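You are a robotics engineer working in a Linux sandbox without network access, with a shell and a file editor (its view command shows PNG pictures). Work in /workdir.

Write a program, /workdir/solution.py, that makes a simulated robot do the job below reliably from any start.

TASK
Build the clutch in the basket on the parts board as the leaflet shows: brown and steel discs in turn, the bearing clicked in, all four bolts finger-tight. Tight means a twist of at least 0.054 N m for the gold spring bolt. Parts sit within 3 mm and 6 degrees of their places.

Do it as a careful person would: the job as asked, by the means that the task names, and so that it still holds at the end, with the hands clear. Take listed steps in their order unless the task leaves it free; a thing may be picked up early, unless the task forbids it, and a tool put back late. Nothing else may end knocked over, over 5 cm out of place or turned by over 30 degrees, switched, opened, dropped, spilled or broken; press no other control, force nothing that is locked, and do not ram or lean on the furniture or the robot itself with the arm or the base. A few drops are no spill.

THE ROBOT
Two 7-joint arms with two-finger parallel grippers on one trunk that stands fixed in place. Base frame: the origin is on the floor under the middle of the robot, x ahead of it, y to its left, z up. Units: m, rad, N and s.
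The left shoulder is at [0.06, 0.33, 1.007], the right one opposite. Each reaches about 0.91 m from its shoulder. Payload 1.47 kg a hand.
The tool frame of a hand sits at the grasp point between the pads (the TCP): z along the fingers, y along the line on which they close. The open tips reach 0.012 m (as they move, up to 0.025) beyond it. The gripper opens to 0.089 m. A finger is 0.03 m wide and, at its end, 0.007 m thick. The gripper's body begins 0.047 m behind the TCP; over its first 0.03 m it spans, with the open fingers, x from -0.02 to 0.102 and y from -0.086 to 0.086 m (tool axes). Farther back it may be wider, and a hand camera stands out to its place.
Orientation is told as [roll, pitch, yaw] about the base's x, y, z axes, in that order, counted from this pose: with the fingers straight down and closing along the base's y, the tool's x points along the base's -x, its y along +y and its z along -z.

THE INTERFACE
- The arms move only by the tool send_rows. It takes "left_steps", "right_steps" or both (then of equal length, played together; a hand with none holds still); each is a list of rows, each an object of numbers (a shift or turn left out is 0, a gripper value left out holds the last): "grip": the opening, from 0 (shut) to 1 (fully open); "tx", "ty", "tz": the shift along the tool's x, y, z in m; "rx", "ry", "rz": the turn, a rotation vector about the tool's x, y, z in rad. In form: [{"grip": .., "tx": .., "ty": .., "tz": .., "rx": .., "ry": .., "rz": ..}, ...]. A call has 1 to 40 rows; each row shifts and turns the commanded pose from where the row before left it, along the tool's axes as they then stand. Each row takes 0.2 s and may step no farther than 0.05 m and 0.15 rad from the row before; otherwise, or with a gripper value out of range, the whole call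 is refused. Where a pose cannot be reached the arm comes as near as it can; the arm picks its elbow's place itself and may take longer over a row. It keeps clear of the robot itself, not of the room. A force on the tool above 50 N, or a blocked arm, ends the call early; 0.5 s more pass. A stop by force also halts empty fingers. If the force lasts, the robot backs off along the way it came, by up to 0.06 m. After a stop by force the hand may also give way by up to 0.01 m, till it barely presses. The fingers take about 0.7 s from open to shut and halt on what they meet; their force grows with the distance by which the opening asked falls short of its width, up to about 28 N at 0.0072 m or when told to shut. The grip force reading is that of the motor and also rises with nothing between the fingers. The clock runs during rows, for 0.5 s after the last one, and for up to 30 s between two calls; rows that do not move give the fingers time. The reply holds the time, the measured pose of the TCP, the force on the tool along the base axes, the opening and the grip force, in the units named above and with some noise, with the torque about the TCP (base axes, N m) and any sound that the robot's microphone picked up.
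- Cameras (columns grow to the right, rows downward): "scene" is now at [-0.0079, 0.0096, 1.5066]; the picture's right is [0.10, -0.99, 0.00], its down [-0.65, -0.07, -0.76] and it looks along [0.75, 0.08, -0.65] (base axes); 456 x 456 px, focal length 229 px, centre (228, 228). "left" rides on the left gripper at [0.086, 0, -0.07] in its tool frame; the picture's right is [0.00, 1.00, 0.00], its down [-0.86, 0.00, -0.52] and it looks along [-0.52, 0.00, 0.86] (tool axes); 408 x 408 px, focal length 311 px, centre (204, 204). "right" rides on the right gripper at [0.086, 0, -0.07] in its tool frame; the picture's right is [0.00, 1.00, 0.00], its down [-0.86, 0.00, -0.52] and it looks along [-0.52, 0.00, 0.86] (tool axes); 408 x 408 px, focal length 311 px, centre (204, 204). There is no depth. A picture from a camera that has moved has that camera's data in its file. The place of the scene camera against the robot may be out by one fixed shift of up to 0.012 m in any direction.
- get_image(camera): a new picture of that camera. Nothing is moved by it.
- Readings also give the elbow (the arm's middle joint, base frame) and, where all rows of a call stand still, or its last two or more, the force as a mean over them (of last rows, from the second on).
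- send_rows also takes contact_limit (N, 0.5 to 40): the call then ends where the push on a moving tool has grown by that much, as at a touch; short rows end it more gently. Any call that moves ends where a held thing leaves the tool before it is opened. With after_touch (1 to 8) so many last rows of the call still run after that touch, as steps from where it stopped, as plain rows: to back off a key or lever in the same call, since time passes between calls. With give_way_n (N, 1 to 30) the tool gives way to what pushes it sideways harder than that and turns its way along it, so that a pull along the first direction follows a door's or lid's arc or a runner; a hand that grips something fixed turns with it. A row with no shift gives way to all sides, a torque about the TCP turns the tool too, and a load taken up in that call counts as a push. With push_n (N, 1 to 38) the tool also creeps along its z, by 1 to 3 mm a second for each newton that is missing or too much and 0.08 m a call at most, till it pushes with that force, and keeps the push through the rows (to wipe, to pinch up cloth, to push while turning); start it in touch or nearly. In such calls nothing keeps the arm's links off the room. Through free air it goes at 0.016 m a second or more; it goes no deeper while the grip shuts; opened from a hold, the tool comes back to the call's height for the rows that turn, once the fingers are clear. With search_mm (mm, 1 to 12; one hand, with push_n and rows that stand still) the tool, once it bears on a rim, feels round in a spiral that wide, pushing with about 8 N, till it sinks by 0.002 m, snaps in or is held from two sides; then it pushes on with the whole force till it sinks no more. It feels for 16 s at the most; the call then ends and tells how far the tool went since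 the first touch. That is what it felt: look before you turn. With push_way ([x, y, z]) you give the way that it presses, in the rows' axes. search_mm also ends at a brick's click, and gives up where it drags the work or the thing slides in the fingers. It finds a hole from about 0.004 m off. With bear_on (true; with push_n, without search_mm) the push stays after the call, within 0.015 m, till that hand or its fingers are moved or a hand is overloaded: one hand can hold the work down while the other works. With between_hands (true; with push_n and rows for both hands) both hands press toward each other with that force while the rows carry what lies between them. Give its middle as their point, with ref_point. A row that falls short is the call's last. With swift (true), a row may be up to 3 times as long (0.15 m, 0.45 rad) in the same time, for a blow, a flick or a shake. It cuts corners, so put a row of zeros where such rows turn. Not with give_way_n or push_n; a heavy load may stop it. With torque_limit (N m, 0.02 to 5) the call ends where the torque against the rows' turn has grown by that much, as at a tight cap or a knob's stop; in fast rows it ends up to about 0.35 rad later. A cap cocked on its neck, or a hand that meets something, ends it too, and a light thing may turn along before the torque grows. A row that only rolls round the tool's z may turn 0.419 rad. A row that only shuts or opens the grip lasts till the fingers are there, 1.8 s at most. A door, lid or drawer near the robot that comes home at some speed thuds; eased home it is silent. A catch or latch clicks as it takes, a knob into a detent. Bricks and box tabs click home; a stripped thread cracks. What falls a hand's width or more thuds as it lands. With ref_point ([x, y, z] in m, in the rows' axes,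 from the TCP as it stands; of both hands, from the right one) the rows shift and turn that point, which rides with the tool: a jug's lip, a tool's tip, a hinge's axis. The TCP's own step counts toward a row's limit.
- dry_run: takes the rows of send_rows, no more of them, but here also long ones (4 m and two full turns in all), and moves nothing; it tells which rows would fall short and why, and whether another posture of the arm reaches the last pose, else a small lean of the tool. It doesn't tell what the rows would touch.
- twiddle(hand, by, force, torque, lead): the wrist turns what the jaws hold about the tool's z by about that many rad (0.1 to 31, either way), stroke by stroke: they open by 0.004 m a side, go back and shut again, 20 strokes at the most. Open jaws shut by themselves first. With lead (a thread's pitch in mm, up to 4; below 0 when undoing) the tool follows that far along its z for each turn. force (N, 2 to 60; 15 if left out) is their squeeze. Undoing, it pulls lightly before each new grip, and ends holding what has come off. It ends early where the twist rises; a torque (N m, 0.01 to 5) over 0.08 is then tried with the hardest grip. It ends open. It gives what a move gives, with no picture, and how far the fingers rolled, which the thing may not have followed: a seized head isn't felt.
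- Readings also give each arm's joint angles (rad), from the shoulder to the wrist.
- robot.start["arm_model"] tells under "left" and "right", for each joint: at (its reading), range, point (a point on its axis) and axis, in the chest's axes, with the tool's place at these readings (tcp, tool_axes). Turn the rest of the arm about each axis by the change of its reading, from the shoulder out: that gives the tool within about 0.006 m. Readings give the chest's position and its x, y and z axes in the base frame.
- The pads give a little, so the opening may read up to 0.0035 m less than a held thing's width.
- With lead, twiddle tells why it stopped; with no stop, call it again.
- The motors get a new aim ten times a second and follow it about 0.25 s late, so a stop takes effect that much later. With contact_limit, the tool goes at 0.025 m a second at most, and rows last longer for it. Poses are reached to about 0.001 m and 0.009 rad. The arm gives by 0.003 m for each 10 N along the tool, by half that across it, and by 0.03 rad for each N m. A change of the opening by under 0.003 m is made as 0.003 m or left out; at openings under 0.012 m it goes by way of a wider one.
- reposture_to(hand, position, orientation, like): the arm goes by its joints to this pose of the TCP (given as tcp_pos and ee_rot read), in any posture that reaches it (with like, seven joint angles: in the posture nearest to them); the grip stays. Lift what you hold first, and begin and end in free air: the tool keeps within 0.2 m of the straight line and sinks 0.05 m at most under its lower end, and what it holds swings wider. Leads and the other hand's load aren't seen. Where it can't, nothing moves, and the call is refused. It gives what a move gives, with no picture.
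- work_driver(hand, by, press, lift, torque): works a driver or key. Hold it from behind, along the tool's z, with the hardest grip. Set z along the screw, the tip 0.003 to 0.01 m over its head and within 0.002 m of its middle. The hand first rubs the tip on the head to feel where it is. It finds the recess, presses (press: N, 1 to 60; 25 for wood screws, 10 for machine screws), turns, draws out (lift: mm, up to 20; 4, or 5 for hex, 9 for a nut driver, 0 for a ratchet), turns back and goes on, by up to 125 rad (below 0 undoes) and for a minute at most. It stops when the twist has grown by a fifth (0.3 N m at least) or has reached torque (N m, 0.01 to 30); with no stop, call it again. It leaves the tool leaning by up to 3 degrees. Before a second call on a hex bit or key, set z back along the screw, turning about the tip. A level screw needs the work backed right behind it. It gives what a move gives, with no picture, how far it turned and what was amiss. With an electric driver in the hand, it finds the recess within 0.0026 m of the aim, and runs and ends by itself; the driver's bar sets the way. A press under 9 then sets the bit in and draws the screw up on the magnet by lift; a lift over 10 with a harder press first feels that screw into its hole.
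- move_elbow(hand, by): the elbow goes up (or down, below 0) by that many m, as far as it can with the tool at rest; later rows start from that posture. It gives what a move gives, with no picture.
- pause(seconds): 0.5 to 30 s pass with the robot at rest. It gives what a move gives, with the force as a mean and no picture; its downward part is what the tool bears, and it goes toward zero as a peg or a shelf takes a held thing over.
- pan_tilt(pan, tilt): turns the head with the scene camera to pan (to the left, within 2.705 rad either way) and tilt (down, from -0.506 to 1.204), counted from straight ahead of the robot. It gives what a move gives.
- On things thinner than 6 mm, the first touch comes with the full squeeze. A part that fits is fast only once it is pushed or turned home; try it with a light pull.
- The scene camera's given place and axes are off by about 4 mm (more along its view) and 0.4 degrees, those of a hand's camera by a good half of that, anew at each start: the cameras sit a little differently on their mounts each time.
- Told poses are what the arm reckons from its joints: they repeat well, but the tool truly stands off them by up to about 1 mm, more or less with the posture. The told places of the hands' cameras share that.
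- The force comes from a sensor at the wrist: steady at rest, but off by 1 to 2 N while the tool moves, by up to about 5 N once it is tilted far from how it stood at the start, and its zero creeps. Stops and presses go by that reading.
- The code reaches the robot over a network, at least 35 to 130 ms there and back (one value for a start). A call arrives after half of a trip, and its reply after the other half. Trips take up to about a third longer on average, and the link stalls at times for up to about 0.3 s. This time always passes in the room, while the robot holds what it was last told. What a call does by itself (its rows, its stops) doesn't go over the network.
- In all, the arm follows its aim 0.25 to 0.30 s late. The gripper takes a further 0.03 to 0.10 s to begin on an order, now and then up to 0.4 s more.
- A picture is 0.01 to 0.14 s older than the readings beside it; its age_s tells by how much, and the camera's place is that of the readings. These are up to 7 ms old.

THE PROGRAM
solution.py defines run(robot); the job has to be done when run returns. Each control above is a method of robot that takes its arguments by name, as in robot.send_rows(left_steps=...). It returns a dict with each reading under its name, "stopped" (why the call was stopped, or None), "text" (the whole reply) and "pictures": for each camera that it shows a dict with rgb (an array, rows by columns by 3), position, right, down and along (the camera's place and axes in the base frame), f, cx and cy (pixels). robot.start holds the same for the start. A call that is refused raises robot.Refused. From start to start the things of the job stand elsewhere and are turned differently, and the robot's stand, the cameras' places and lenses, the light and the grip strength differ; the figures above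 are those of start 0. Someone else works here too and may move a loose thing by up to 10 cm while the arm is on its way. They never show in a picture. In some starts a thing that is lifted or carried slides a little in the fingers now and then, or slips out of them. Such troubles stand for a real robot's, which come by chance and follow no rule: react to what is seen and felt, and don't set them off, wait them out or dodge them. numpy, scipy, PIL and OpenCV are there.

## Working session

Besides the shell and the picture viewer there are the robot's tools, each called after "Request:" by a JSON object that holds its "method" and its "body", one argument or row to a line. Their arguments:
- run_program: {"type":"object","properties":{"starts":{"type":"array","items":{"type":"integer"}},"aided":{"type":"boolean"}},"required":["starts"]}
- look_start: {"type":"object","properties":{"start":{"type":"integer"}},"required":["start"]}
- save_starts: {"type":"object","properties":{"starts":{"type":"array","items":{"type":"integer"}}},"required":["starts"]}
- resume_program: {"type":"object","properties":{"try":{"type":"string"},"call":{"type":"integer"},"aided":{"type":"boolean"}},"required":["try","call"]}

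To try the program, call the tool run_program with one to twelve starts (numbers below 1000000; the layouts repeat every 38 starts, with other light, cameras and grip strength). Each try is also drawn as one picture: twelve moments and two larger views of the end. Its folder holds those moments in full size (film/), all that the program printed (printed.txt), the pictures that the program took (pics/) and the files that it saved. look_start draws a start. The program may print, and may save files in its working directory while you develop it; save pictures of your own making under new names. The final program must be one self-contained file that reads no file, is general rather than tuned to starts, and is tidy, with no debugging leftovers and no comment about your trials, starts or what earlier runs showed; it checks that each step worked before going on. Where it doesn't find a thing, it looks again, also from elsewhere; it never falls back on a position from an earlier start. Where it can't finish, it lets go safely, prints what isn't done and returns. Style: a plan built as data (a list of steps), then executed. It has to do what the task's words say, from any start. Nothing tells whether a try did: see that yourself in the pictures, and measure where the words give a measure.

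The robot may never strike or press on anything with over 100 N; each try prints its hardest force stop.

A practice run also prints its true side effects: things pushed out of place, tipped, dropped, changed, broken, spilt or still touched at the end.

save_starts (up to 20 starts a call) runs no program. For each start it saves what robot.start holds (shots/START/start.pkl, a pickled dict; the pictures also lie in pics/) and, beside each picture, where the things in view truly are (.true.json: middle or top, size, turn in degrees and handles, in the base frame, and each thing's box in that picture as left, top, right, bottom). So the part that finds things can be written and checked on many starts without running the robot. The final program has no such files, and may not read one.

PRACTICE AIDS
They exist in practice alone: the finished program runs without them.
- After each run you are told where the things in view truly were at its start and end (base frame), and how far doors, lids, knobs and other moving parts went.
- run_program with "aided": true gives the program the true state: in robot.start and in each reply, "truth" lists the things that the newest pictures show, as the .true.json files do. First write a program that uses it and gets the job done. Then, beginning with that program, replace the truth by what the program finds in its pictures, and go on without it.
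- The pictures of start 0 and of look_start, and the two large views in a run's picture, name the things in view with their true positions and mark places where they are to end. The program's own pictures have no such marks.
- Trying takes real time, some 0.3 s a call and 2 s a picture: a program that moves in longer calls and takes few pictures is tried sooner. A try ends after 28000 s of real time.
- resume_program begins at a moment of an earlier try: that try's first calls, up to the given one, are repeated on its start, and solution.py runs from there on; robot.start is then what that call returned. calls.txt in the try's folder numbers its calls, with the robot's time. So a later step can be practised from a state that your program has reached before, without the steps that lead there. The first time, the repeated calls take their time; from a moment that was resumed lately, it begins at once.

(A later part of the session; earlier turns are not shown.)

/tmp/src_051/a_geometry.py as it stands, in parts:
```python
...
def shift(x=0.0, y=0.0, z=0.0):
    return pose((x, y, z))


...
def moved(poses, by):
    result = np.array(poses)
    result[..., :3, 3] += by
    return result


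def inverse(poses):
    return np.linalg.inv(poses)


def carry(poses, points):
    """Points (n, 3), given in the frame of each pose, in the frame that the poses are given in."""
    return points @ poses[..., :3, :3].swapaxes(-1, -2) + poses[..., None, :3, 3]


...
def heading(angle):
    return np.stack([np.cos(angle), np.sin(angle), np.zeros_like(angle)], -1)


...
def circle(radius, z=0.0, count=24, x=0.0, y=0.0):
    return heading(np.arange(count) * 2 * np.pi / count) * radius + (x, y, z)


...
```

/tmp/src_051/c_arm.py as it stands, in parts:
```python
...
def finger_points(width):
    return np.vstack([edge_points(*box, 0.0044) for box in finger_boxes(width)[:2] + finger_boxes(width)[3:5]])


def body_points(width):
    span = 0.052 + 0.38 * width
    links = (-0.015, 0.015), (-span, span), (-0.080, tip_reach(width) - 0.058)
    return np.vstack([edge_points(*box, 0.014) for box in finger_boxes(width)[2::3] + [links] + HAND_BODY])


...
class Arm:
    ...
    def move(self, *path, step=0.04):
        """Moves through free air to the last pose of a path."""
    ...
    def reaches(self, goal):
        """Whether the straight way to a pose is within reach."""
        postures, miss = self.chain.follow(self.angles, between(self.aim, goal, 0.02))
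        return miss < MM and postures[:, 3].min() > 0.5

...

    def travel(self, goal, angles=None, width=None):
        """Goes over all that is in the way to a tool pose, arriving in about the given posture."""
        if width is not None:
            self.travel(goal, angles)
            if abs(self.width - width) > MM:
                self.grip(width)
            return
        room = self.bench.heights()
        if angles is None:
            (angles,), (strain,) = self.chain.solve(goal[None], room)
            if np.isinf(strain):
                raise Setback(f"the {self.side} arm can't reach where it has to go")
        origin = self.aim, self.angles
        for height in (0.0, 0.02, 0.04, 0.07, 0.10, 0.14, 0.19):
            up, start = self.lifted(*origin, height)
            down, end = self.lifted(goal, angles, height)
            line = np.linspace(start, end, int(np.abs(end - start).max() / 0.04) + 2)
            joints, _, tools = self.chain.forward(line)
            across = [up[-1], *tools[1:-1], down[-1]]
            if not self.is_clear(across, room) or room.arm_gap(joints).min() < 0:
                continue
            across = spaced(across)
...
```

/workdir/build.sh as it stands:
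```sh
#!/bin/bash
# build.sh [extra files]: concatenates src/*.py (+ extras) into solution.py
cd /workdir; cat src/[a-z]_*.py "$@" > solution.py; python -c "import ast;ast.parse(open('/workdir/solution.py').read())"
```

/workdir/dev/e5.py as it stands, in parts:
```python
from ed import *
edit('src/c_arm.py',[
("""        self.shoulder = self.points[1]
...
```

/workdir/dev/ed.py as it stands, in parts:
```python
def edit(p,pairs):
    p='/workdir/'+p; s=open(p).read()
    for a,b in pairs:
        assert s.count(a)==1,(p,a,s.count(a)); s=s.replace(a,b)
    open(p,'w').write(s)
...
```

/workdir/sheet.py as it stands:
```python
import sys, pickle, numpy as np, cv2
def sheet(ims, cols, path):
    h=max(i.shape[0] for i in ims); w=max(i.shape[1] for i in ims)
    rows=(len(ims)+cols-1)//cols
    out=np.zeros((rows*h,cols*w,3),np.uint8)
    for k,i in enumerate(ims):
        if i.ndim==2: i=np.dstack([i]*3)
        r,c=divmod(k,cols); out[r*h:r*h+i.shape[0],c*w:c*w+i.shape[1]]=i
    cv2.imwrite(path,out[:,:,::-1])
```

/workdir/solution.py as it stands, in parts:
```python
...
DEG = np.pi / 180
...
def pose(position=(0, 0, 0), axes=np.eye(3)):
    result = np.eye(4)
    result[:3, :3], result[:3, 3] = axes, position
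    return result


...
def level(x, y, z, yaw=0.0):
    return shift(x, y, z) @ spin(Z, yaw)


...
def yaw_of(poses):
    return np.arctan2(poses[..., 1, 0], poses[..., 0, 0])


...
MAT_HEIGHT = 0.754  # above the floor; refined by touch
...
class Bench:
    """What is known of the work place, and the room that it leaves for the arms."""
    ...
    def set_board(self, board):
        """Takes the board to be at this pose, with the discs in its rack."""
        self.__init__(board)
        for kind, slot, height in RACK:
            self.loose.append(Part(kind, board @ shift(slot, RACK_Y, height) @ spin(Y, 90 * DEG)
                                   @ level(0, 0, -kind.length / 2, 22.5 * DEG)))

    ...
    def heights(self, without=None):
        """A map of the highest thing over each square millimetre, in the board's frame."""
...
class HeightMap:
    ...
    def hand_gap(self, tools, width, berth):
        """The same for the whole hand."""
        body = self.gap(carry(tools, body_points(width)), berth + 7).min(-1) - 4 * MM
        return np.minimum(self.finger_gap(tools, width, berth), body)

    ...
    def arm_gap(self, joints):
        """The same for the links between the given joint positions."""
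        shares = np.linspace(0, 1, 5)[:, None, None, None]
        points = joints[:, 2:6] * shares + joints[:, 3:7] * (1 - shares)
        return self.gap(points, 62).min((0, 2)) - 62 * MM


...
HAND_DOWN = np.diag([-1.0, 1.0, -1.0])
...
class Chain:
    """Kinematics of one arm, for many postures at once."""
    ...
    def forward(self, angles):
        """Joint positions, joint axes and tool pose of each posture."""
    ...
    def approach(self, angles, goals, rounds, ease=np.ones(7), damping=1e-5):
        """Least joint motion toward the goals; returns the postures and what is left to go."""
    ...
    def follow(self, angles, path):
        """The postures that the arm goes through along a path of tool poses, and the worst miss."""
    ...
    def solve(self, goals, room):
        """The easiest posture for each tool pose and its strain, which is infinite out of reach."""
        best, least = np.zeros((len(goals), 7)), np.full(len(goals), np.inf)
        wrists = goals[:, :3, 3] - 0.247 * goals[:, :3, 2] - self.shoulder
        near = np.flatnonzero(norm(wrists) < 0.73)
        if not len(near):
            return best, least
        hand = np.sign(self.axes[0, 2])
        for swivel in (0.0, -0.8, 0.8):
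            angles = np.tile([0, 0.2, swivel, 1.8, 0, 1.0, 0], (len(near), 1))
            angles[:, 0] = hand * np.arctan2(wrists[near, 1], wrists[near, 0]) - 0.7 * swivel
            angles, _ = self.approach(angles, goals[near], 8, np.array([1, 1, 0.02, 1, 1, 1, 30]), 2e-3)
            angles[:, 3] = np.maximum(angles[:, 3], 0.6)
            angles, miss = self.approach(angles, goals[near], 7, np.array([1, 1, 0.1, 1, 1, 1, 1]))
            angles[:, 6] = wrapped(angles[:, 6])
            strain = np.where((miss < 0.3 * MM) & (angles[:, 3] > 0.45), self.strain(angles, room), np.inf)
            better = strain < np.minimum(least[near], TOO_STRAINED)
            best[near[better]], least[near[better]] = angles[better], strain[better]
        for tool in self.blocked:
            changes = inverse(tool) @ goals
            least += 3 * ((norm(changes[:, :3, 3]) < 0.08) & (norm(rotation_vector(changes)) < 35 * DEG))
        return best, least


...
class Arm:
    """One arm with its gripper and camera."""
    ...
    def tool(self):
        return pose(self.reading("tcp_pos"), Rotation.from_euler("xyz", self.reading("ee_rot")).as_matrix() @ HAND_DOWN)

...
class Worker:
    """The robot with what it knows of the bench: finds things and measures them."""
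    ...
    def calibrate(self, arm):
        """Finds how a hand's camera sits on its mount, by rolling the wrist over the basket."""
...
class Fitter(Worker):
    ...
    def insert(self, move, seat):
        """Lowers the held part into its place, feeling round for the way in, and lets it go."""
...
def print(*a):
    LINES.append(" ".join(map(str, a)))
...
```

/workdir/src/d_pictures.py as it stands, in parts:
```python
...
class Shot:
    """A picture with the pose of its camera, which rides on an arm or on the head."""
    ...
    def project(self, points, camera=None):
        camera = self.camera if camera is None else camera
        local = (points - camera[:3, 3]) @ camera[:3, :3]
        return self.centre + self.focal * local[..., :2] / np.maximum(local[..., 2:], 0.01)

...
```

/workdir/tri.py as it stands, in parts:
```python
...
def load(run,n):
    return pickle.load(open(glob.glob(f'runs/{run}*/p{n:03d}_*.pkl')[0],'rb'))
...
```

```bash
cd /workdir && ./build.sh && sed -n 218,392p solution.py && cat > /tmp/t.py <<'EOF'
import pickle,sys
sys.path.insert(0,'/workdir')
from solution import *
np.set_printoptions(precision=3,suppress=True,linewidth=200)
D=pickle.load(open('/workdir/runs/052_start3040/data.pkl','rb'))
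s=pickle.loads(D['states'][1]); r=s['readings']
b=Bench(s['board']); 
print(b.board[:3,3], yaw_of(b.board), b.leaflet)
chest=pose(r["chest position"], np.array(r["chest axes"]).T)
ch=Chain(r['arm_model']['right'],chest)
room=b.heights()
for q in ([-0.89,-0.64,0.21,2.24,0.13,1.53,2.42],[-0.9,-0.61,0.21,2.09,0.12,1.65,2.43],[-0.9,-0.56,0.2,1.92,0.11,1.76,2.44],[-0.44,-0.54,0,2.42,0,1.26,0]):
    j,_,t=ch.forward(np.array(q)); print(room.arm_gap(j), room.hand_gap(t,0.089,6), room.hand_gap(t,0.089,0)); print(j[0].T)
EOF
python /tmp/t.py
```

```text
class Bench:
    """What is known of the work place, and the room that it leaves for the arms."""

    CORNER, CELLS = np.array([-0.7, -0.9]), (1300, 1600)

    def __init__(self, board, leaflet=None):
        self.board, self.basket = board, board
        self.leaflet = board @ shift(0.17) if leaflet is None else leaflet  # the middle of its front edge
        self.loose = []  # Parts, with poses in the base frame
        self.fitted = []  # Parts, with poses in the basket's frame

    def set_board(self, board):
        """Takes the board to be at this pose, with the discs in its rack."""
        self.__init__(board)
        for kind, slot, height in RACK:
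            self.loose.append(Part(kind, board @ shift(slot, RACK_Y, height) @ spin(Y, 90 * DEG)
                                   @ level(0, 0, -kind.length / 2, 22.5 * DEG)))

    def note_lost(self, kind, point):
        """Notes that a part lies somewhere under a point, in a way that isn't known yet."""
        below = point - self.heights().gap(point, -4) * Z
        self.loose.insert(0, Part(kind, pose(below), known=False))

    def note_unfitted(self):
        """Notes that the last part fitted isn't in its seat after all."""
        part = self.fitted.pop()
        self.loose.insert(0, Part(part.kind, self.basket @ part.pose))

    def is_last_fitted(self, kind, seat):
        return self.fitted[-1].kind is kind and norm((self.fitted[-1].pose[:3, 3] - seat)[:2]) < MM

    def with_only(self, *loose):
        other = copy.copy(self)
        other.loose = list(loose)
        return other

    def assembly(self):
        """The fitted parts, with poses in the base frame."""
        return [Part(part.kind, self.basket @ part.pose) for part in self.fitted]

    def is_in_basket(self, point, within=15 * MM):
        return norm((point - self.basket[:3, 3])[:2]) < within

    def is_open(self, point, kind):
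        """Whether a part of this kind can be told from its surroundings at a point."""
        local, on_leaflet = carry(inverse(self.board), point[None])[0], carry(inverse(self.leaflet), point[None])[0]
        if norm(local[:2]) < GEAR_RADIUS:
            return kind in (SPRING, BOLT) and any(part.kind is PLATE for part in self.fitted)
        return (rectangle_mask(local, (-0.21, 0.35), (-0.55, 0.14)) and local[2] < 0.05
                and not rectangle_mask(on_leaflet, (-0.008, LEAFLET_DEPTH), (-LEAFLET_HALF - 0.008, LEAFLET_HALF + 0.008)))

    def free_spots(self, kind, room):
        """Up to two flat spots on the board with room for a part, as near to the robot as may be."""
        spots = carry(self.board, grid_points(np.arange(-0.138, 0.12, 0.01), np.arange(-0.34, 0.12, 0.01)).reshape(-1, 3))
        free = sum(room.gap(spots, round(kind.radius / MM) + extra) > -0.5 * MM for extra in (8, 16, 24, 32, 45, 60))
        flat = np.abs(room.gap(spots, -9) - room.gap(spots, 9)) < 0.5 * MM
        far = np.hypot(spots[:, 0] - 0.06, np.abs(spots[:, 1]) + 0.33)  # from the farther shoulder
        costs = np.where(flat & (free > 0), 8 * np.maximum(far, 0.55) - 0.5 * free, np.inf)
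        chosen = []
        while len(chosen) < 2 and np.isfinite(costs.min()):
            chosen.append(spots[costs.argmin()])
            costs[norm(spots - chosen[-1]) < 0.12] = np.inf
        return chosen

    def heights(self, without=None):
        """A map of the highest thing over each square millimetre, in the board's frame."""
        grid = np.full(self.CELLS, TABLE_TOP, np.float32)
        to_board = inverse(self.board)

        def raise_to(outline, top):
            cells = np.round((outline[:, 1::-1] - self.CORNER[::-1]) / MM).astype(np.int32)
            cells = np.clip(cells, 0, np.array(self.CELLS[::-1]) - 1)
            column, row, columns, rows = cv2.boundingRect(cells)
            inside = np.zeros((rows, columns), np.uint8)
            cv2.fillConvexPoly(inside, cv2.convexHull(cells - (column, row)), 1)
            patch = grid[row:row + rows, column:column + columns]
            np.maximum(patch, top, out=patch, where=inside > 0)

        def raise_ring(where, inner, outer, top):
            rims = carry(where, np.array([circle(radius, z, 48) for radius in (inner, outer) for z in (0, top)]))
            for k in range(48):
                piece = rims[:, [k - 1, k]].reshape(-1, 3)
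                raise_to(piece, piece[:, 2].max())

        for x0, x1, y0, y1, top in FURNITURE:
            raise_to(grid_points((x0, x1), (y0, y1)).reshape(-1, 3), top)
        for share in np.arange(0, 1, 0.05):
            xs, ys = np.array([share, 2 - share]) * LEAFLET_DEPTH / 2, np.array([-1, 1]) * (LEAFLET_HALF + 0.012)
            raise_to(carry(to_board @ self.leaflet, grid_points(xs, ys).reshape(-1, 3)), share * LEAFLET_HEIGHT + 0.01)
        basket = to_board @ self.basket
        for radius, top in (GEAR_RADIUS, GEAR_TOP), (WALL_OUTSIDE, STACK_FLOOR), (HUB_OUTSIDE, SHAFT_TOP):
            raise_to(carry(basket, circle(radius)), top)
        raise_ring(basket, HUB_INSIDE, HUB_OUTSIDE, HUB_TOP)
        raise_ring(basket, WALL_INSIDE, WALL_OUTSIDE, WALL_TOP)
        for x, y, _ in POSTS:
            raise_to(carry(basket, circle(POST_RADIUS, x=x, y=y)), POST_TOP)
        for part in self.assembly() + [part for part in self.loose if part is not without]:
            if part.kind.hole:
                raise_ring(to_board @ part.pose, part.kind.hole, part.kind.radius, part.kind.length)
            else:
                for rims in carry(to_board @ part.pose, part.kind.rims()):
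                    raise_to(rims, rims[:, 2].max())
        return HeightMap(grid, to_board, self.CORNER)


class HeightMap:
    def __init__(self, grid, to_board, corner):
        self.grids, self.to_board, self.corner = {0: grid}, to_board, corner

    def gap(self, points, berth=0):
        """How far each point is above the highest (or, below 0, lowest) within berth (mm) of it."""
        if berth not in self.grids:
            brush = cv2.getStructuringElement(cv2.MORPH_ELLIPSE if berth < 5 else cv2.MORPH_RECT, (2 * abs(berth) + 1,) * 2)
            self.grids[berth] = (cv2.dilate if berth > 0 else cv2.erode)(self.grids[0], brush)
        grid = self.grids[berth]
        local = points @ self.to_board[:3, :3].T + self.to_board[:3, 3]
        cells = np.clip(np.round((local[..., :2] - self.corner) / MM).astype(int), 0, np.array(grid.shape) - 1)
        return local[..., 2] - grid[cells[..., 0], cells[..., 1]]

    def finger_gap(self, tools, width, berth):
        """For each tool pose, how far the fingers could sink before they touch something."""
        return self.gap(carry(tools, finger_points(width)), berth).min(-1)

    def hand_gap(self, tools, width, berth):
        """The same for the whole hand."""
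        body = self.gap(carry(tools, body_points(width)), berth + 7).min(-1) - 4 * MM
        return np.minimum(self.finger_gap(tools, width, berth), body)

    def resting(self, kind, where):
        """A part's pose, raised or lowered so that it just stands on what is under it."""
        return moved(where, -self.gap(carry(where, kind.rims().reshape(-1, 3)), -3).min() * Z)

    def arm_gap(self, joints):
        """The same for the links between the given joint positions."""
        shares = np.linspace(0, 1, 5)[:, None, None, None]
        points = joints[:, 2:6] * shares + joints[:, 3:7] * (1 - shares)
        return self.gap(points, 62).min((0, 2)) - 62 * MM


# --------------------------------------------------------------------------- the arms

FULL_OPENING = 89 * MM
PAD_HALF = 15 * MM
HAND_DOWN = np.diag([-1.0, 1.0, -1.0])
CAMERA_ON_TOOL = aligned((0.0857, 0, -0.0702), (-0.5175, 0, 0.8557), (-0.8557, 0, -0.5175))
HAND_BODY = [((-0.024, 0.024), (-0.053, 0.053), (-0.070, -0.047)),
             ((-0.036, 0.036), (-0.053, 0.053), (-0.170, -0.070)),
             ((-0.056, -0.036), (-0.030, 0.030), (-0.118, -0.080)),
             ((0.036, 0.107), (-0.030, 0.030), (-0.105, -0.062))]


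def tip_reach(width):
    """How far the finger tips stand beyond the TCP; they swing on an arc as they open."""
    return 0.0251 - 0.055 + np.sqrt(0.055 ** 2 - ((width - 0.018) / 2) ** 2)


def finger_boxes(width):
    """Pad, back and knuckle of each finger, in the tool's frame."""
    tip, inner = tip_reach(width), width / 2
    return [(xs, (side * inner, side * (inner + thick)), (tip - back, tip - front))
            for side in (-1, 1)
            for xs, thick, front, back in (((-PAD_HALF, PAD_HALF), 0.0065, 0.0, 0.040),
                                           ((-0.009, 0.009), 0.013, 0.008, 0.042),
                                           ((-0.015, 0.015), 0.020, 0.040, 0.060))]


def finger_points(width):
    return np.vstack([edge_points(*box, 0.0044) for box in finger_boxes(width)[:2] + finger_boxes(width)[3:5]])


def body_points(width):
    span = 0.052 + 0.38 * width
    links = (-0.015, 0.015), (-span, span), (-0.080, tip_reach(width) - 0.058)
    return np.vstack([edge_points(*box, 0.014) for box in finger_boxes(width)[2::3] + [links] + HAND_BODY])

[0.676 0.14  0.754] -0.004344632708488803 [[ 1.     0.004  0.     0.846]
 [-0.004  1.     0.     0.139]
 [ 0.     0.     1.     0.754]
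 [ 0.     0.     0.     1.   ]]
[0.437] [-1.623] [-1.623]
[[ 0.06   0.06  -0.05  -0.016  0.249  0.249  0.306  0.307]
 [-0.33  -0.33  -0.194 -0.219 -0.441 -0.441 -0.491 -0.491]
 [ 1.007  1.007  1.242  1.273  1.336  1.336  1.239  1.089]]
[0.445] [-1.578] [-1.578]
[[ 0.06   0.06  -0.045 -0.01   0.249  0.249  0.306  0.306]
 [-0.33  -0.33  -0.198 -0.225 -0.438 -0.438 -0.488 -0.488]
 [ 1.007  1.007  1.247  1.277  1.381  1.381  1.284  1.134]]
[0.453] [-1.531] [-1.531]
[[ 0.06   0.06  -0.037 -0.002  0.247  0.247  0.306  0.307]
 [-0.33  -0.33  -0.208 -0.236 -0.438 -0.438 -0.488 -0.488]
 [ 1.007  1.007  1.255  1.283  1.426  1.426  1.33   1.181]]
[0.356] [0.256] [0.256]
[[ 0.06   0.06  -0.077 -0.036  0.281  0.281  0.35   0.35 ]
 [-0.33  -0.33  -0.266 -0.285 -0.434 -0.434 -0.466 -0.466]
 [ 1.007  1.007  1.258  1.285  1.255  1.255  1.158  1.008]]
```

```bash
cd /workdir && grep -n -A12 "^FURNITURE" solution.py; ls shots | tr '\n' ' '; python - <<'EOF'
import json
j=json.load(open('/workdir/shots/0/pics/000_scene.true.json'))
T=j['things'] if isinstance(j,dict) else j
print([t for t in T if 'basket' in t['name']])
EOF
cat > dev/q9.py <<'EOF'
import pickle,sys,glob,json,os
sys.path.insert(0,'/workdir')
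from solution import *
np.set_printoptions(precision=3,suppress=True,linewidth=200)
def basket(n):
    for m in [n]+[k for k in map(int,os.listdir('/workdir/shots')) if k%38==n%38]:
        for f in glob.glob(f'/workdir/shots/{m}/pics/*.true.json'):
            j=json.load(open(f)); T=j['things'] if isinstance(j,dict) else j
            for t in T:
                if 'basket' in t['name']: return level(*t['centre'][:2],MAT_HEIGHT,(t['yaw']+90)*DEG)
if __name__=='__main__':
  for n in sorted(map(int,os.listdir('/workdir/shots'))):
    r=pickle.load(open(f'/workdir/shots/{n}/start.pkl','rb')); b=Bench(basket(n)); room=b.heights(); out=[]
    for side in 'left','right':
        a=Arm(None,side,r,b)
        j=a.chain.forward(a.angles)[0]
        out.append(next((k for k in (0,6,20,40,60) if room.hand_gap(a.tool[None],0.089,k)[0]<0),99)); out.append(round(float(room.arm_gap(j)[0]),2)); out.append(a.tool[:3,3])
    print(n,n%38,b.board[:2,3],round(yaw_of(b.board)/DEG),*out) if min(out[0],out[3])<99 or min(out[1],out[4])<0.1 else None
EOF
python dev/q9.py
```

```text
137:FURNITURE = [  # x from, x to, y from, y to, top
138-    (*BOARD_X, *BOARD_Y, BOARD_TOP),
139-    (-MAT_HALF, MAT_HALF, -MAT_HALF, MAT_HALF, 0.0),
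140-    (-0.140, 0.120, 0.148, 0.268, 0.023),  # disc rack
141-    (-0.109, -0.081, -0.316, -0.114, 0.017),  # bolt rail
142-    (0.022, 0.058, -0.308, -0.272, 0.011),  # pin block
143-    *[(-0.036, -0.024, y - 0.006, y + 0.006, 0.007) for y in (-0.14, -0.19, -0.24, -0.29)],  # pegs
144-    (-0.90, 0.70, -0.90, -0.72, 2.0),  # wall
145-]
146-WOOD = np.array([0.2, -0.33])  # the board's colour: logs of red and of blue over green
147-LEAFLET_HALF, LEAFLET_DEPTH, LEAFLET_HEIGHT = 0.21, 0.193, 0.265
148-
149-WALL_INSIDE, WALL_OUTSIDE, WALL_TOP, SLOT_HALF = 56 * MM, 60.6 * MM, 46 * MM, 9.4 * MM
0 1 10 100 1000 103 11 112 12 121 124 125 13 138 14 141 15 16 162 17 18 19 2 20 21 22 23 24 25 26 27 28 29 3 30 300 31 32 33 34 35 36 37 38 4 400 48 5 500 5007 51 6 600 62 7 700 74 76 8 800 83 86 87 9 []Traceback (most recent call last):
  File "/workdir/dev/q9.py", line 13, in <module>
    r=pickle.load(open(f'/workdir/shots/{n}/start.pkl','rb')); b=Bench(basket(n)); room=b.heights(); out=[]
                                                                 ~~~~~^^^^^^^^^^^
  File "/workdir/solution.py", line 225, in __init__
    self.leaflet = board @ shift(0.17) if leaflet is None else leaflet  # the middle of its front edge
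                   ~~~~~~^~~~~~~~~~~~~
ValueError: matmul: Input operand 0 does not have enough dimensions (has 0, gufunc core with signature (n?,k),(k,m?)->(n?,m?) requires 1)
```

```bash
cd /workdir && python - <<'EOF'
import json
j=json.load(open('/workdir/shots/0/pics/000_scene.true.json'))
T=j['things'] if isinstance(j,dict) else j
print(T[0]); print([t['name'] for t in T])
EOF
sed -n 1,60p dev/lib.py | grep -n "def " ; grep -n "def true_board\|def board" -r dev | head
```

```text
{'name': 'brown friction disc', 'centre': [0.557, 0.348, 0.81], 'size': [0.121, 0.121, 0.003], 'yaw': -90.0, 'tilt': 90, 'foot_top_z': [0.731, 0.889], 'box': [140, 251, 170, 268]}
['brown friction disc', 'steel clutch disc', 'brown friction disc', 'steel clutch disc', 'brown friction disc', 'steel clutch disc', 'brown friction disc', 'four-cup pressure plate', 'red clutch spring', 'red clutch spring', 'red clutch spring', 'red clutch spring', 'black lifter pin', 'gold spring bolt', 'gold spring bolt', 'gold spring bolt']
8:def load_start(n): return pickle.load(open(f'/workdir/shots/{n}/start.pkl','rb'))
9:def datasets(pat='runs/02[234]_start*/data.pkl'):
14:def draw(shot,pts_list,sc=3,crop=None):
23:    def __init__(s,mount,width,wood=WOOD,side='left'): s.mount,s.width,s.wood,s.side=mount,width,wood,side
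24:def cal_shots(d,tags):
30:def wood_of(shots):
37:def all_shots(d,tags):
44:def logged(folder):
52:def near_truth(s,word,frame=None,r=0.03):
59:def mosaic(ims,path,cols=4,size=None):
```

```bash
cd /workdir && python - <<'EOF'
s=open('dev/q9.py').read()
s=s.replace("""            for t in T:
                if 'basket' in t['name']: return level(*t['centre'][:2],MAT_HEIGHT,(t['yaw']+90)*DEG)""","""            B=[t for t in T if 'brown' in t['name']]
            if len(B)==4: return level(*np.mean([t['centre'][:2] for t in B],0),MAT_HEIGHT,(B[0]['yaw']+90)*DEG)@shift(0.064,-0.208)""")
open('dev/q9.py','w').write(s)
EOF
python dev/q9.py
```

```text
76 0 [0.675 0.14 ] 0 99 0.38 [0.503 0.396 1.071] 0 0.43 [ 0.307 -0.488  1.085]
500 6 [0.675 0.14 ] 0 99 0.4 [0.433 0.312 1.055] 0 0.38 [ 0.307 -0.49   1.028]
```

Request:
{"method": "save_starts", "body": {
  "starts": [6080,6118,6156,6194,6232,6093,6131,6169,6104,6142,6180,6218,6090,6128,6166,6087,6125,6163,6101,6139]
}}

```text
shots/6080: start.pkl, pics/000_scene.true.json, pics/000_right.true.json, pics/000_left.true.json
shots/6118: start.pkl, pics/000_scene.true.json, pics/000_right.true.json, pics/000_left.true.json
shots/6156: start.pkl, pics/000_scene.true.json, pics/000_right.true.json, pics/000_left.true.json
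shots/6194: start.pkl, pics/000_scene.true.json, pics/000_right.true.json, pics/000_left.true.json
shots/6232: start.pkl, pics/000_scene.true.json, pics/000_right.true.json, pics/000_left.true.json
shots/6093: start.pkl, pics/000_scene.true.json, pics/000_right.true.json, pics/000_left.true.json
shots/6131: start.pkl, pics/000_scene.true.json, pics/000_right.true.json, pics/000_left.true.json
shots/6169: start.pkl, pics/000_scene.true.json, pics/000_right.true.json, pics/000_left.true.json
shots/6104: start.pkl, pics/000_scene.true.json, pics/000_right.true.json, pics/000_left.true.json
shots/6142: start.pkl, pics/000_scene.true.json, pics/000_right.true.json, pics/000_left.true.json
shots/6180: start.pkl, pics/000_scene.true.json, pics/000_right.true.json, pics/000_left.true.json
shots/6218: start.pkl, pics/000_scene.true.json, pics/000_right.true.json, pics/000_left.true.json
shots/6090: start.pkl, pics/000_scene.true.json, pics/000_right.true.json, pics/000_left.true.json
shots/6128: start.pkl, pics/000_scene.true.json, pics/000_right.true.json, pics/000_left.true.json
shots/6166: start.pkl, pics/000_scene.true.json, pics/000_right.true.json, pics/000_left.true.json
shots/6087: start.pkl, pics/000_scene.true.json, pics/000_right.true.json, pics/000_left.true.json
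shots/6125: start.pkl, pics/000_scene.true.json, pics/000_right.true.json, pics/000_left.true.json
shots/6163: start.pkl, pics/000_scene.true.json, pics/000_right.true.json, pics/000_left.true.json
shots/6101: start.pkl, pics/000_scene.true.json, pics/000_right.true.json, pics/000_left.true.json
shots/6139: start.pkl, pics/000_scene.true.json, pics/000_right.true.json, pics/000_left.true.json
```

```bash
cd /workdir && python dev/q9.py && python - <<'EOF'
import sys; sys.path.insert(0,'dev')
from ed import edit
edit('src/c_arm.py',[('''    def travel(self, goal, angles=None, width=None):
''','''    def leave_wall(self, room):
        """Draws the hand away from a wall, if it stands so near that no lifting would clear it."""
        if room.hand_gap(self.aim[None], self.width, 6)[0] < -0.5:
            tools = np.array([moved(self.aim, distance * heading(way))
                              for distance in np.arange(0.02, 0.13, 0.02) for way in np.arange(8) * 45 * DEG])
            for tool in tools[room.hand_gap(tools, self.width, 30) > 0]:
                if self.reaches(tool):
                    return self.move(tool)

    def travel(self, goal, angles=None, width=None):
'''),('''        origin = self.aim, self.angles
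''','''        self.leave_wall(room)
        origin = self.aim, self.angles
''')])
EOF
./build.sh; ls dev; grep -n "class Fake" -r dev | head
```

```text
76 0 [0.675 0.14 ] 0 99 0.38 [0.503 0.396 1.071] 0 0.43 [ 0.307 -0.488  1.085]
500 6 [0.675 0.14 ] 0 99 0.4 [0.433 0.312 1.055] 0 0.38 [ 0.307 -0.49   1.028]
6080 0 [0.675 0.14 ] 0 99 0.4 [0.3   0.651 1.054] 0 0.41 [ 0.307 -0.489  1.064]
6156 0 [0.675 0.14 ] 0 99 0.42 [0.397 0.239 1.089] 0 0.37 [ 0.307 -0.489  1.022]
6163 7 [0.725 0.09 ] 0 99 0.44 [0.347 0.609 1.094] 20 0.44 [ 0.279 -0.526  1.089]
Bs.pkl
allp.pkl
b1.py
b2.py
b3.py
b4.py
b5.py
b6.py
base.py
c1.py
cal.pkl
colours.pkl
d1.py
e1.py
e10.py
e11.py
e12.py
e13.py
e14.py
e2.py
e3.py
e4.py
e5.py
e6.py
e7.py
e8.py
e9.py
ed.py
ends.py
h.py
kin.py
lib.py
p1.py
p2.py
p3.py
p4.py
plan.py
q1.py
q2.py
q3.py
q4.py
q5.py
q9.py
r1.py
r2.py
r3.py
r4.py
rcases.pkl
s1.py
s10.py
s11.py
s12.py
s2.py
s3.py
s4.py
s5.py
s6.py
s7.py
s8.py
s9.py
seat.pkl
short.sh
t1.py
t20.py
t21.py
t22.py
t23.py
t24.py
t25.py
t26.py
t27.py
turn.pkl
two.sh
v.py
x1.py
x2.py
x3.py
x4.py
x5.py
x6.py
x7.py
x8.py
x9.py
dev/lib.py:22:class Fake:
```

```bash
cd /workdir && cat > dev/q10.py <<'EOF'
import sys; sys.path.insert(0,'/workdir/dev')
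from q9 import *
import solution as S
class Done(Exception): pass
def stop(*a,**k): raise Done()
S.match_pattern=stop; Arm.shoot=lambda self: 1
class Robot:
    Refused=type('R',(Exception,),{})
    def __init__(s,start): s.start=start; s.log=[]
    def bind(s,w): s.w=w; s.arms={a.side:a for a in w.both}
    def reply(s,side,q):
        t=s.arms[side].chain.forward(q)[2][0]
        return {'text':'','stopped':None,f'{side}_joint angles':q,f'{side}_tcp_pos':t[:3,3],f'{side}_ee_rot':Rotation.from_matrix(t[:3,:3]@HAND_DOWN).as_euler('xyz')}
    def pause(s,seconds): return {'text':'','stopped':None}
    def send_rows(s,**k):
        side='left' if 'left_steps' in k else 'right'; a=s.arms[side]; t=a.aim; path=[]
        for r in k[side+'_steps']:
            t=t@pose([r.get(x,0) for x in('tx','ty','tz')],Rotation.from_rotvec([r.get(x,0) for x in('rx','ry','rz')]).as_matrix()); path.append(t)
        q,m=a.chain.follow(a.angles,path); s.log.append((side,np.array(path),q))
        return s.reply(side,q[-1])
    def reposture_to(s,hand,position,orientation,like):
        a=s.arms[hand]; g=pose(position,Rotation.from_euler('xyz',orientation).as_matrix()@HAND_DOWN)
        q,_=a.chain.approach(np.array([like]),g,3); line=np.linspace(a.angles,q[0],30); s.log.append((hand,a.chain.forward(line)[2],line))
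        return s.reply(hand,q[0])
rng=np.random.default_rng(0)
for n in sorted(map(int,os.listdir('/workdir/shots'))):
    r=Robot(pickle.load(open(f'/workdir/shots/{n}/start.pkl','rb'))); w=Worker(r); r.bind(w); true=basket(n); msg=[]
    for a in w.both: w.readings.update(r.reply(a.side,a.angles)); a.aim=a.tool
    for a in w.both:
        w.bench.set_board(true@level(*rng.normal(0,0.008,2),0,rng.normal(0,2*DEG)) if a.side=='left' else true)
        try: w.calibrate(a); msg.append('out of reach')
        except Done: pass
        except Setback as e: msg.append(str(e))
    room=w.bench.heights()
    bad=[(side,int((room.hand_gap(p,0.089,0)<0).sum()),len(p)) for side,p,q in r.log if room.hand_gap(p,0.089,0).min()<0]
    if msg or bad: print(n,n%38,msg,bad,flush=True)
EOF
time python dev/q10.py
```

```text
13 13 [] [('right', 2, 31)]
20 20 [] [('right', 2, 33)]
24 24 [] [('right', 2, 32)]
29 29 [] [('right', 2, 31)]
38 0 [] [('right', 2, 33)]
141 27 [] [('right', 2, 37)]
6163 7 [] [('right', 4, 20)]
real	3m53.579s
user	3m39.598s
sys	0m13.872s
```

```bash
cd /workdir && python - <<'EOF'
s=open('dev/q10.py').read()
s=s.replace("for n in sorted(map(int,os.listdir('/workdir/shots'))):","for n in map(int,sys.argv[1:] or sorted(os.listdir('/workdir/shots'))):\n    rng=np.random.default_rng(n)")
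s=s.replace("    if msg or bad:","    pts=np.vstack([body_points(0.089),finger_points(0.089)]); lows=[round(float(carry(inverse(true)@p,pts)[...,1].min()),3) for side,p,q in r.log]; print(n,'lowest y',min(lows),'in move',int(np.argmin(lows)),'of',len(lows))\n    if msg or bad:")
open('dev/q10.py','w').write(s)
EOF
python dev/q10.py 13 20 24 29 38 141 6163 76 500 6080; python - <<'EOF'
import sys; sys.path.insert(0,'/workdir/dev')
from q9 import *
for n in (76,6163):
    r=pickle.load(open(f'/workdir/shots/{n}/start.pkl','rb')); s=Shot(r['pictures']['scene']); B=basket(n)
    im=cv2.resize(np.uint8(s.rgb[...,::-1]),None,fx=2,fy=2,interpolation=cv2.INTER_CUBIC)
    im=np.uint8(np.clip(im*1.5,0,255))
    for y,c in ((-0.72,(0,0,255)),(-0.8,(0,255,0)),(-0.9,(255,0,0))):
        p=s.project(carry(B,np.array([[x,y,-MAT_HEIGHT] for x in np.arange(-0.5,0.7,0.05)])))*2+0.5
        for q in p: cv2.circle(im,tuple(int(v) for v in q),2,c,-1)
    cv2.imwrite(f'/tmp/w{n}.png',im)
cv2.imwrite('/workdir/v/a.png',np.hstack([cv2.imread(f'/tmp/w{n}.png')[200:,400:] for n in (76,6163)]))
EOF
```

```text
13 lowest y -0.728 in move 0 of 13
13 13 [] [('right', 2, 31)]
20 lowest y -0.674 in move 9 of 14
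24 lowest y -0.648 in move 0 of 14
29 lowest y -0.691 in move 0 of 14
38 lowest y -0.687 in move 0 of 14
141 lowest y -0.69 in move 0 of 14
6163 lowest y -0.703 in move 8 of 13
76 lowest y -0.674 in move 10 of 16
500 lowest y -0.676 in move 8 of 14
6080 lowest y -0.675 in move 8 of 14
```

View /workdir/v/a.png

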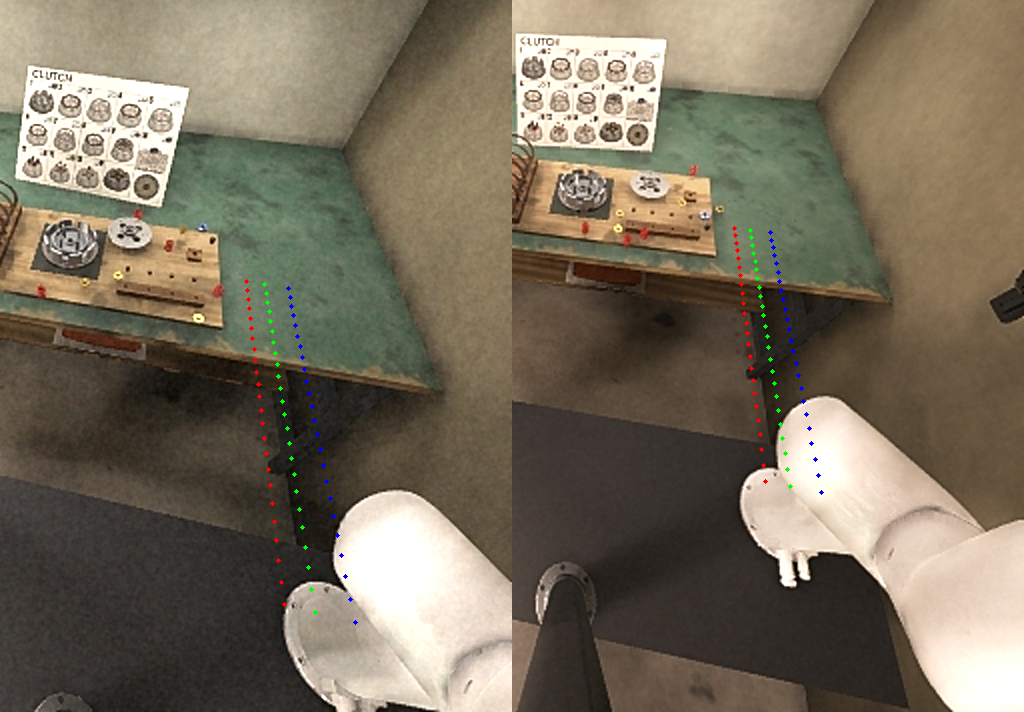

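```bash
cd /workdir && ./build.sh && python /tmp/unused.py && diff /tmp/solution_051.py solution.py; md5sum solution.py; rm -rf /tmp/src_053; cp -r src /tmp/src_053
```

```text
unused def run 2407
141
621a622,630
>     def leave_wall(self, room):
>         """Draws the hand away from a wall, if it stands so near that no lifting would clear it."""
>         if room.hand_gap(self.aim[None], self.width, 6)[0] < -0.5:
>             tools = np.array([moved(self.aim, distance * heading(way))
>                               for distance in np.arange(0.02, 0.13, 0.02) for way in np.arange(8) * 45 * DEG])
>             for tool in tools[room.hand_gap(tools, self.width, 30) > 0]:
>                 if self.reaches(tool):
>                     return self.move(tool)
> 
633a643
>         self.leave_wall(room)
67a55d9db6633b0d1ee378e85eb92b24  solution.py
```

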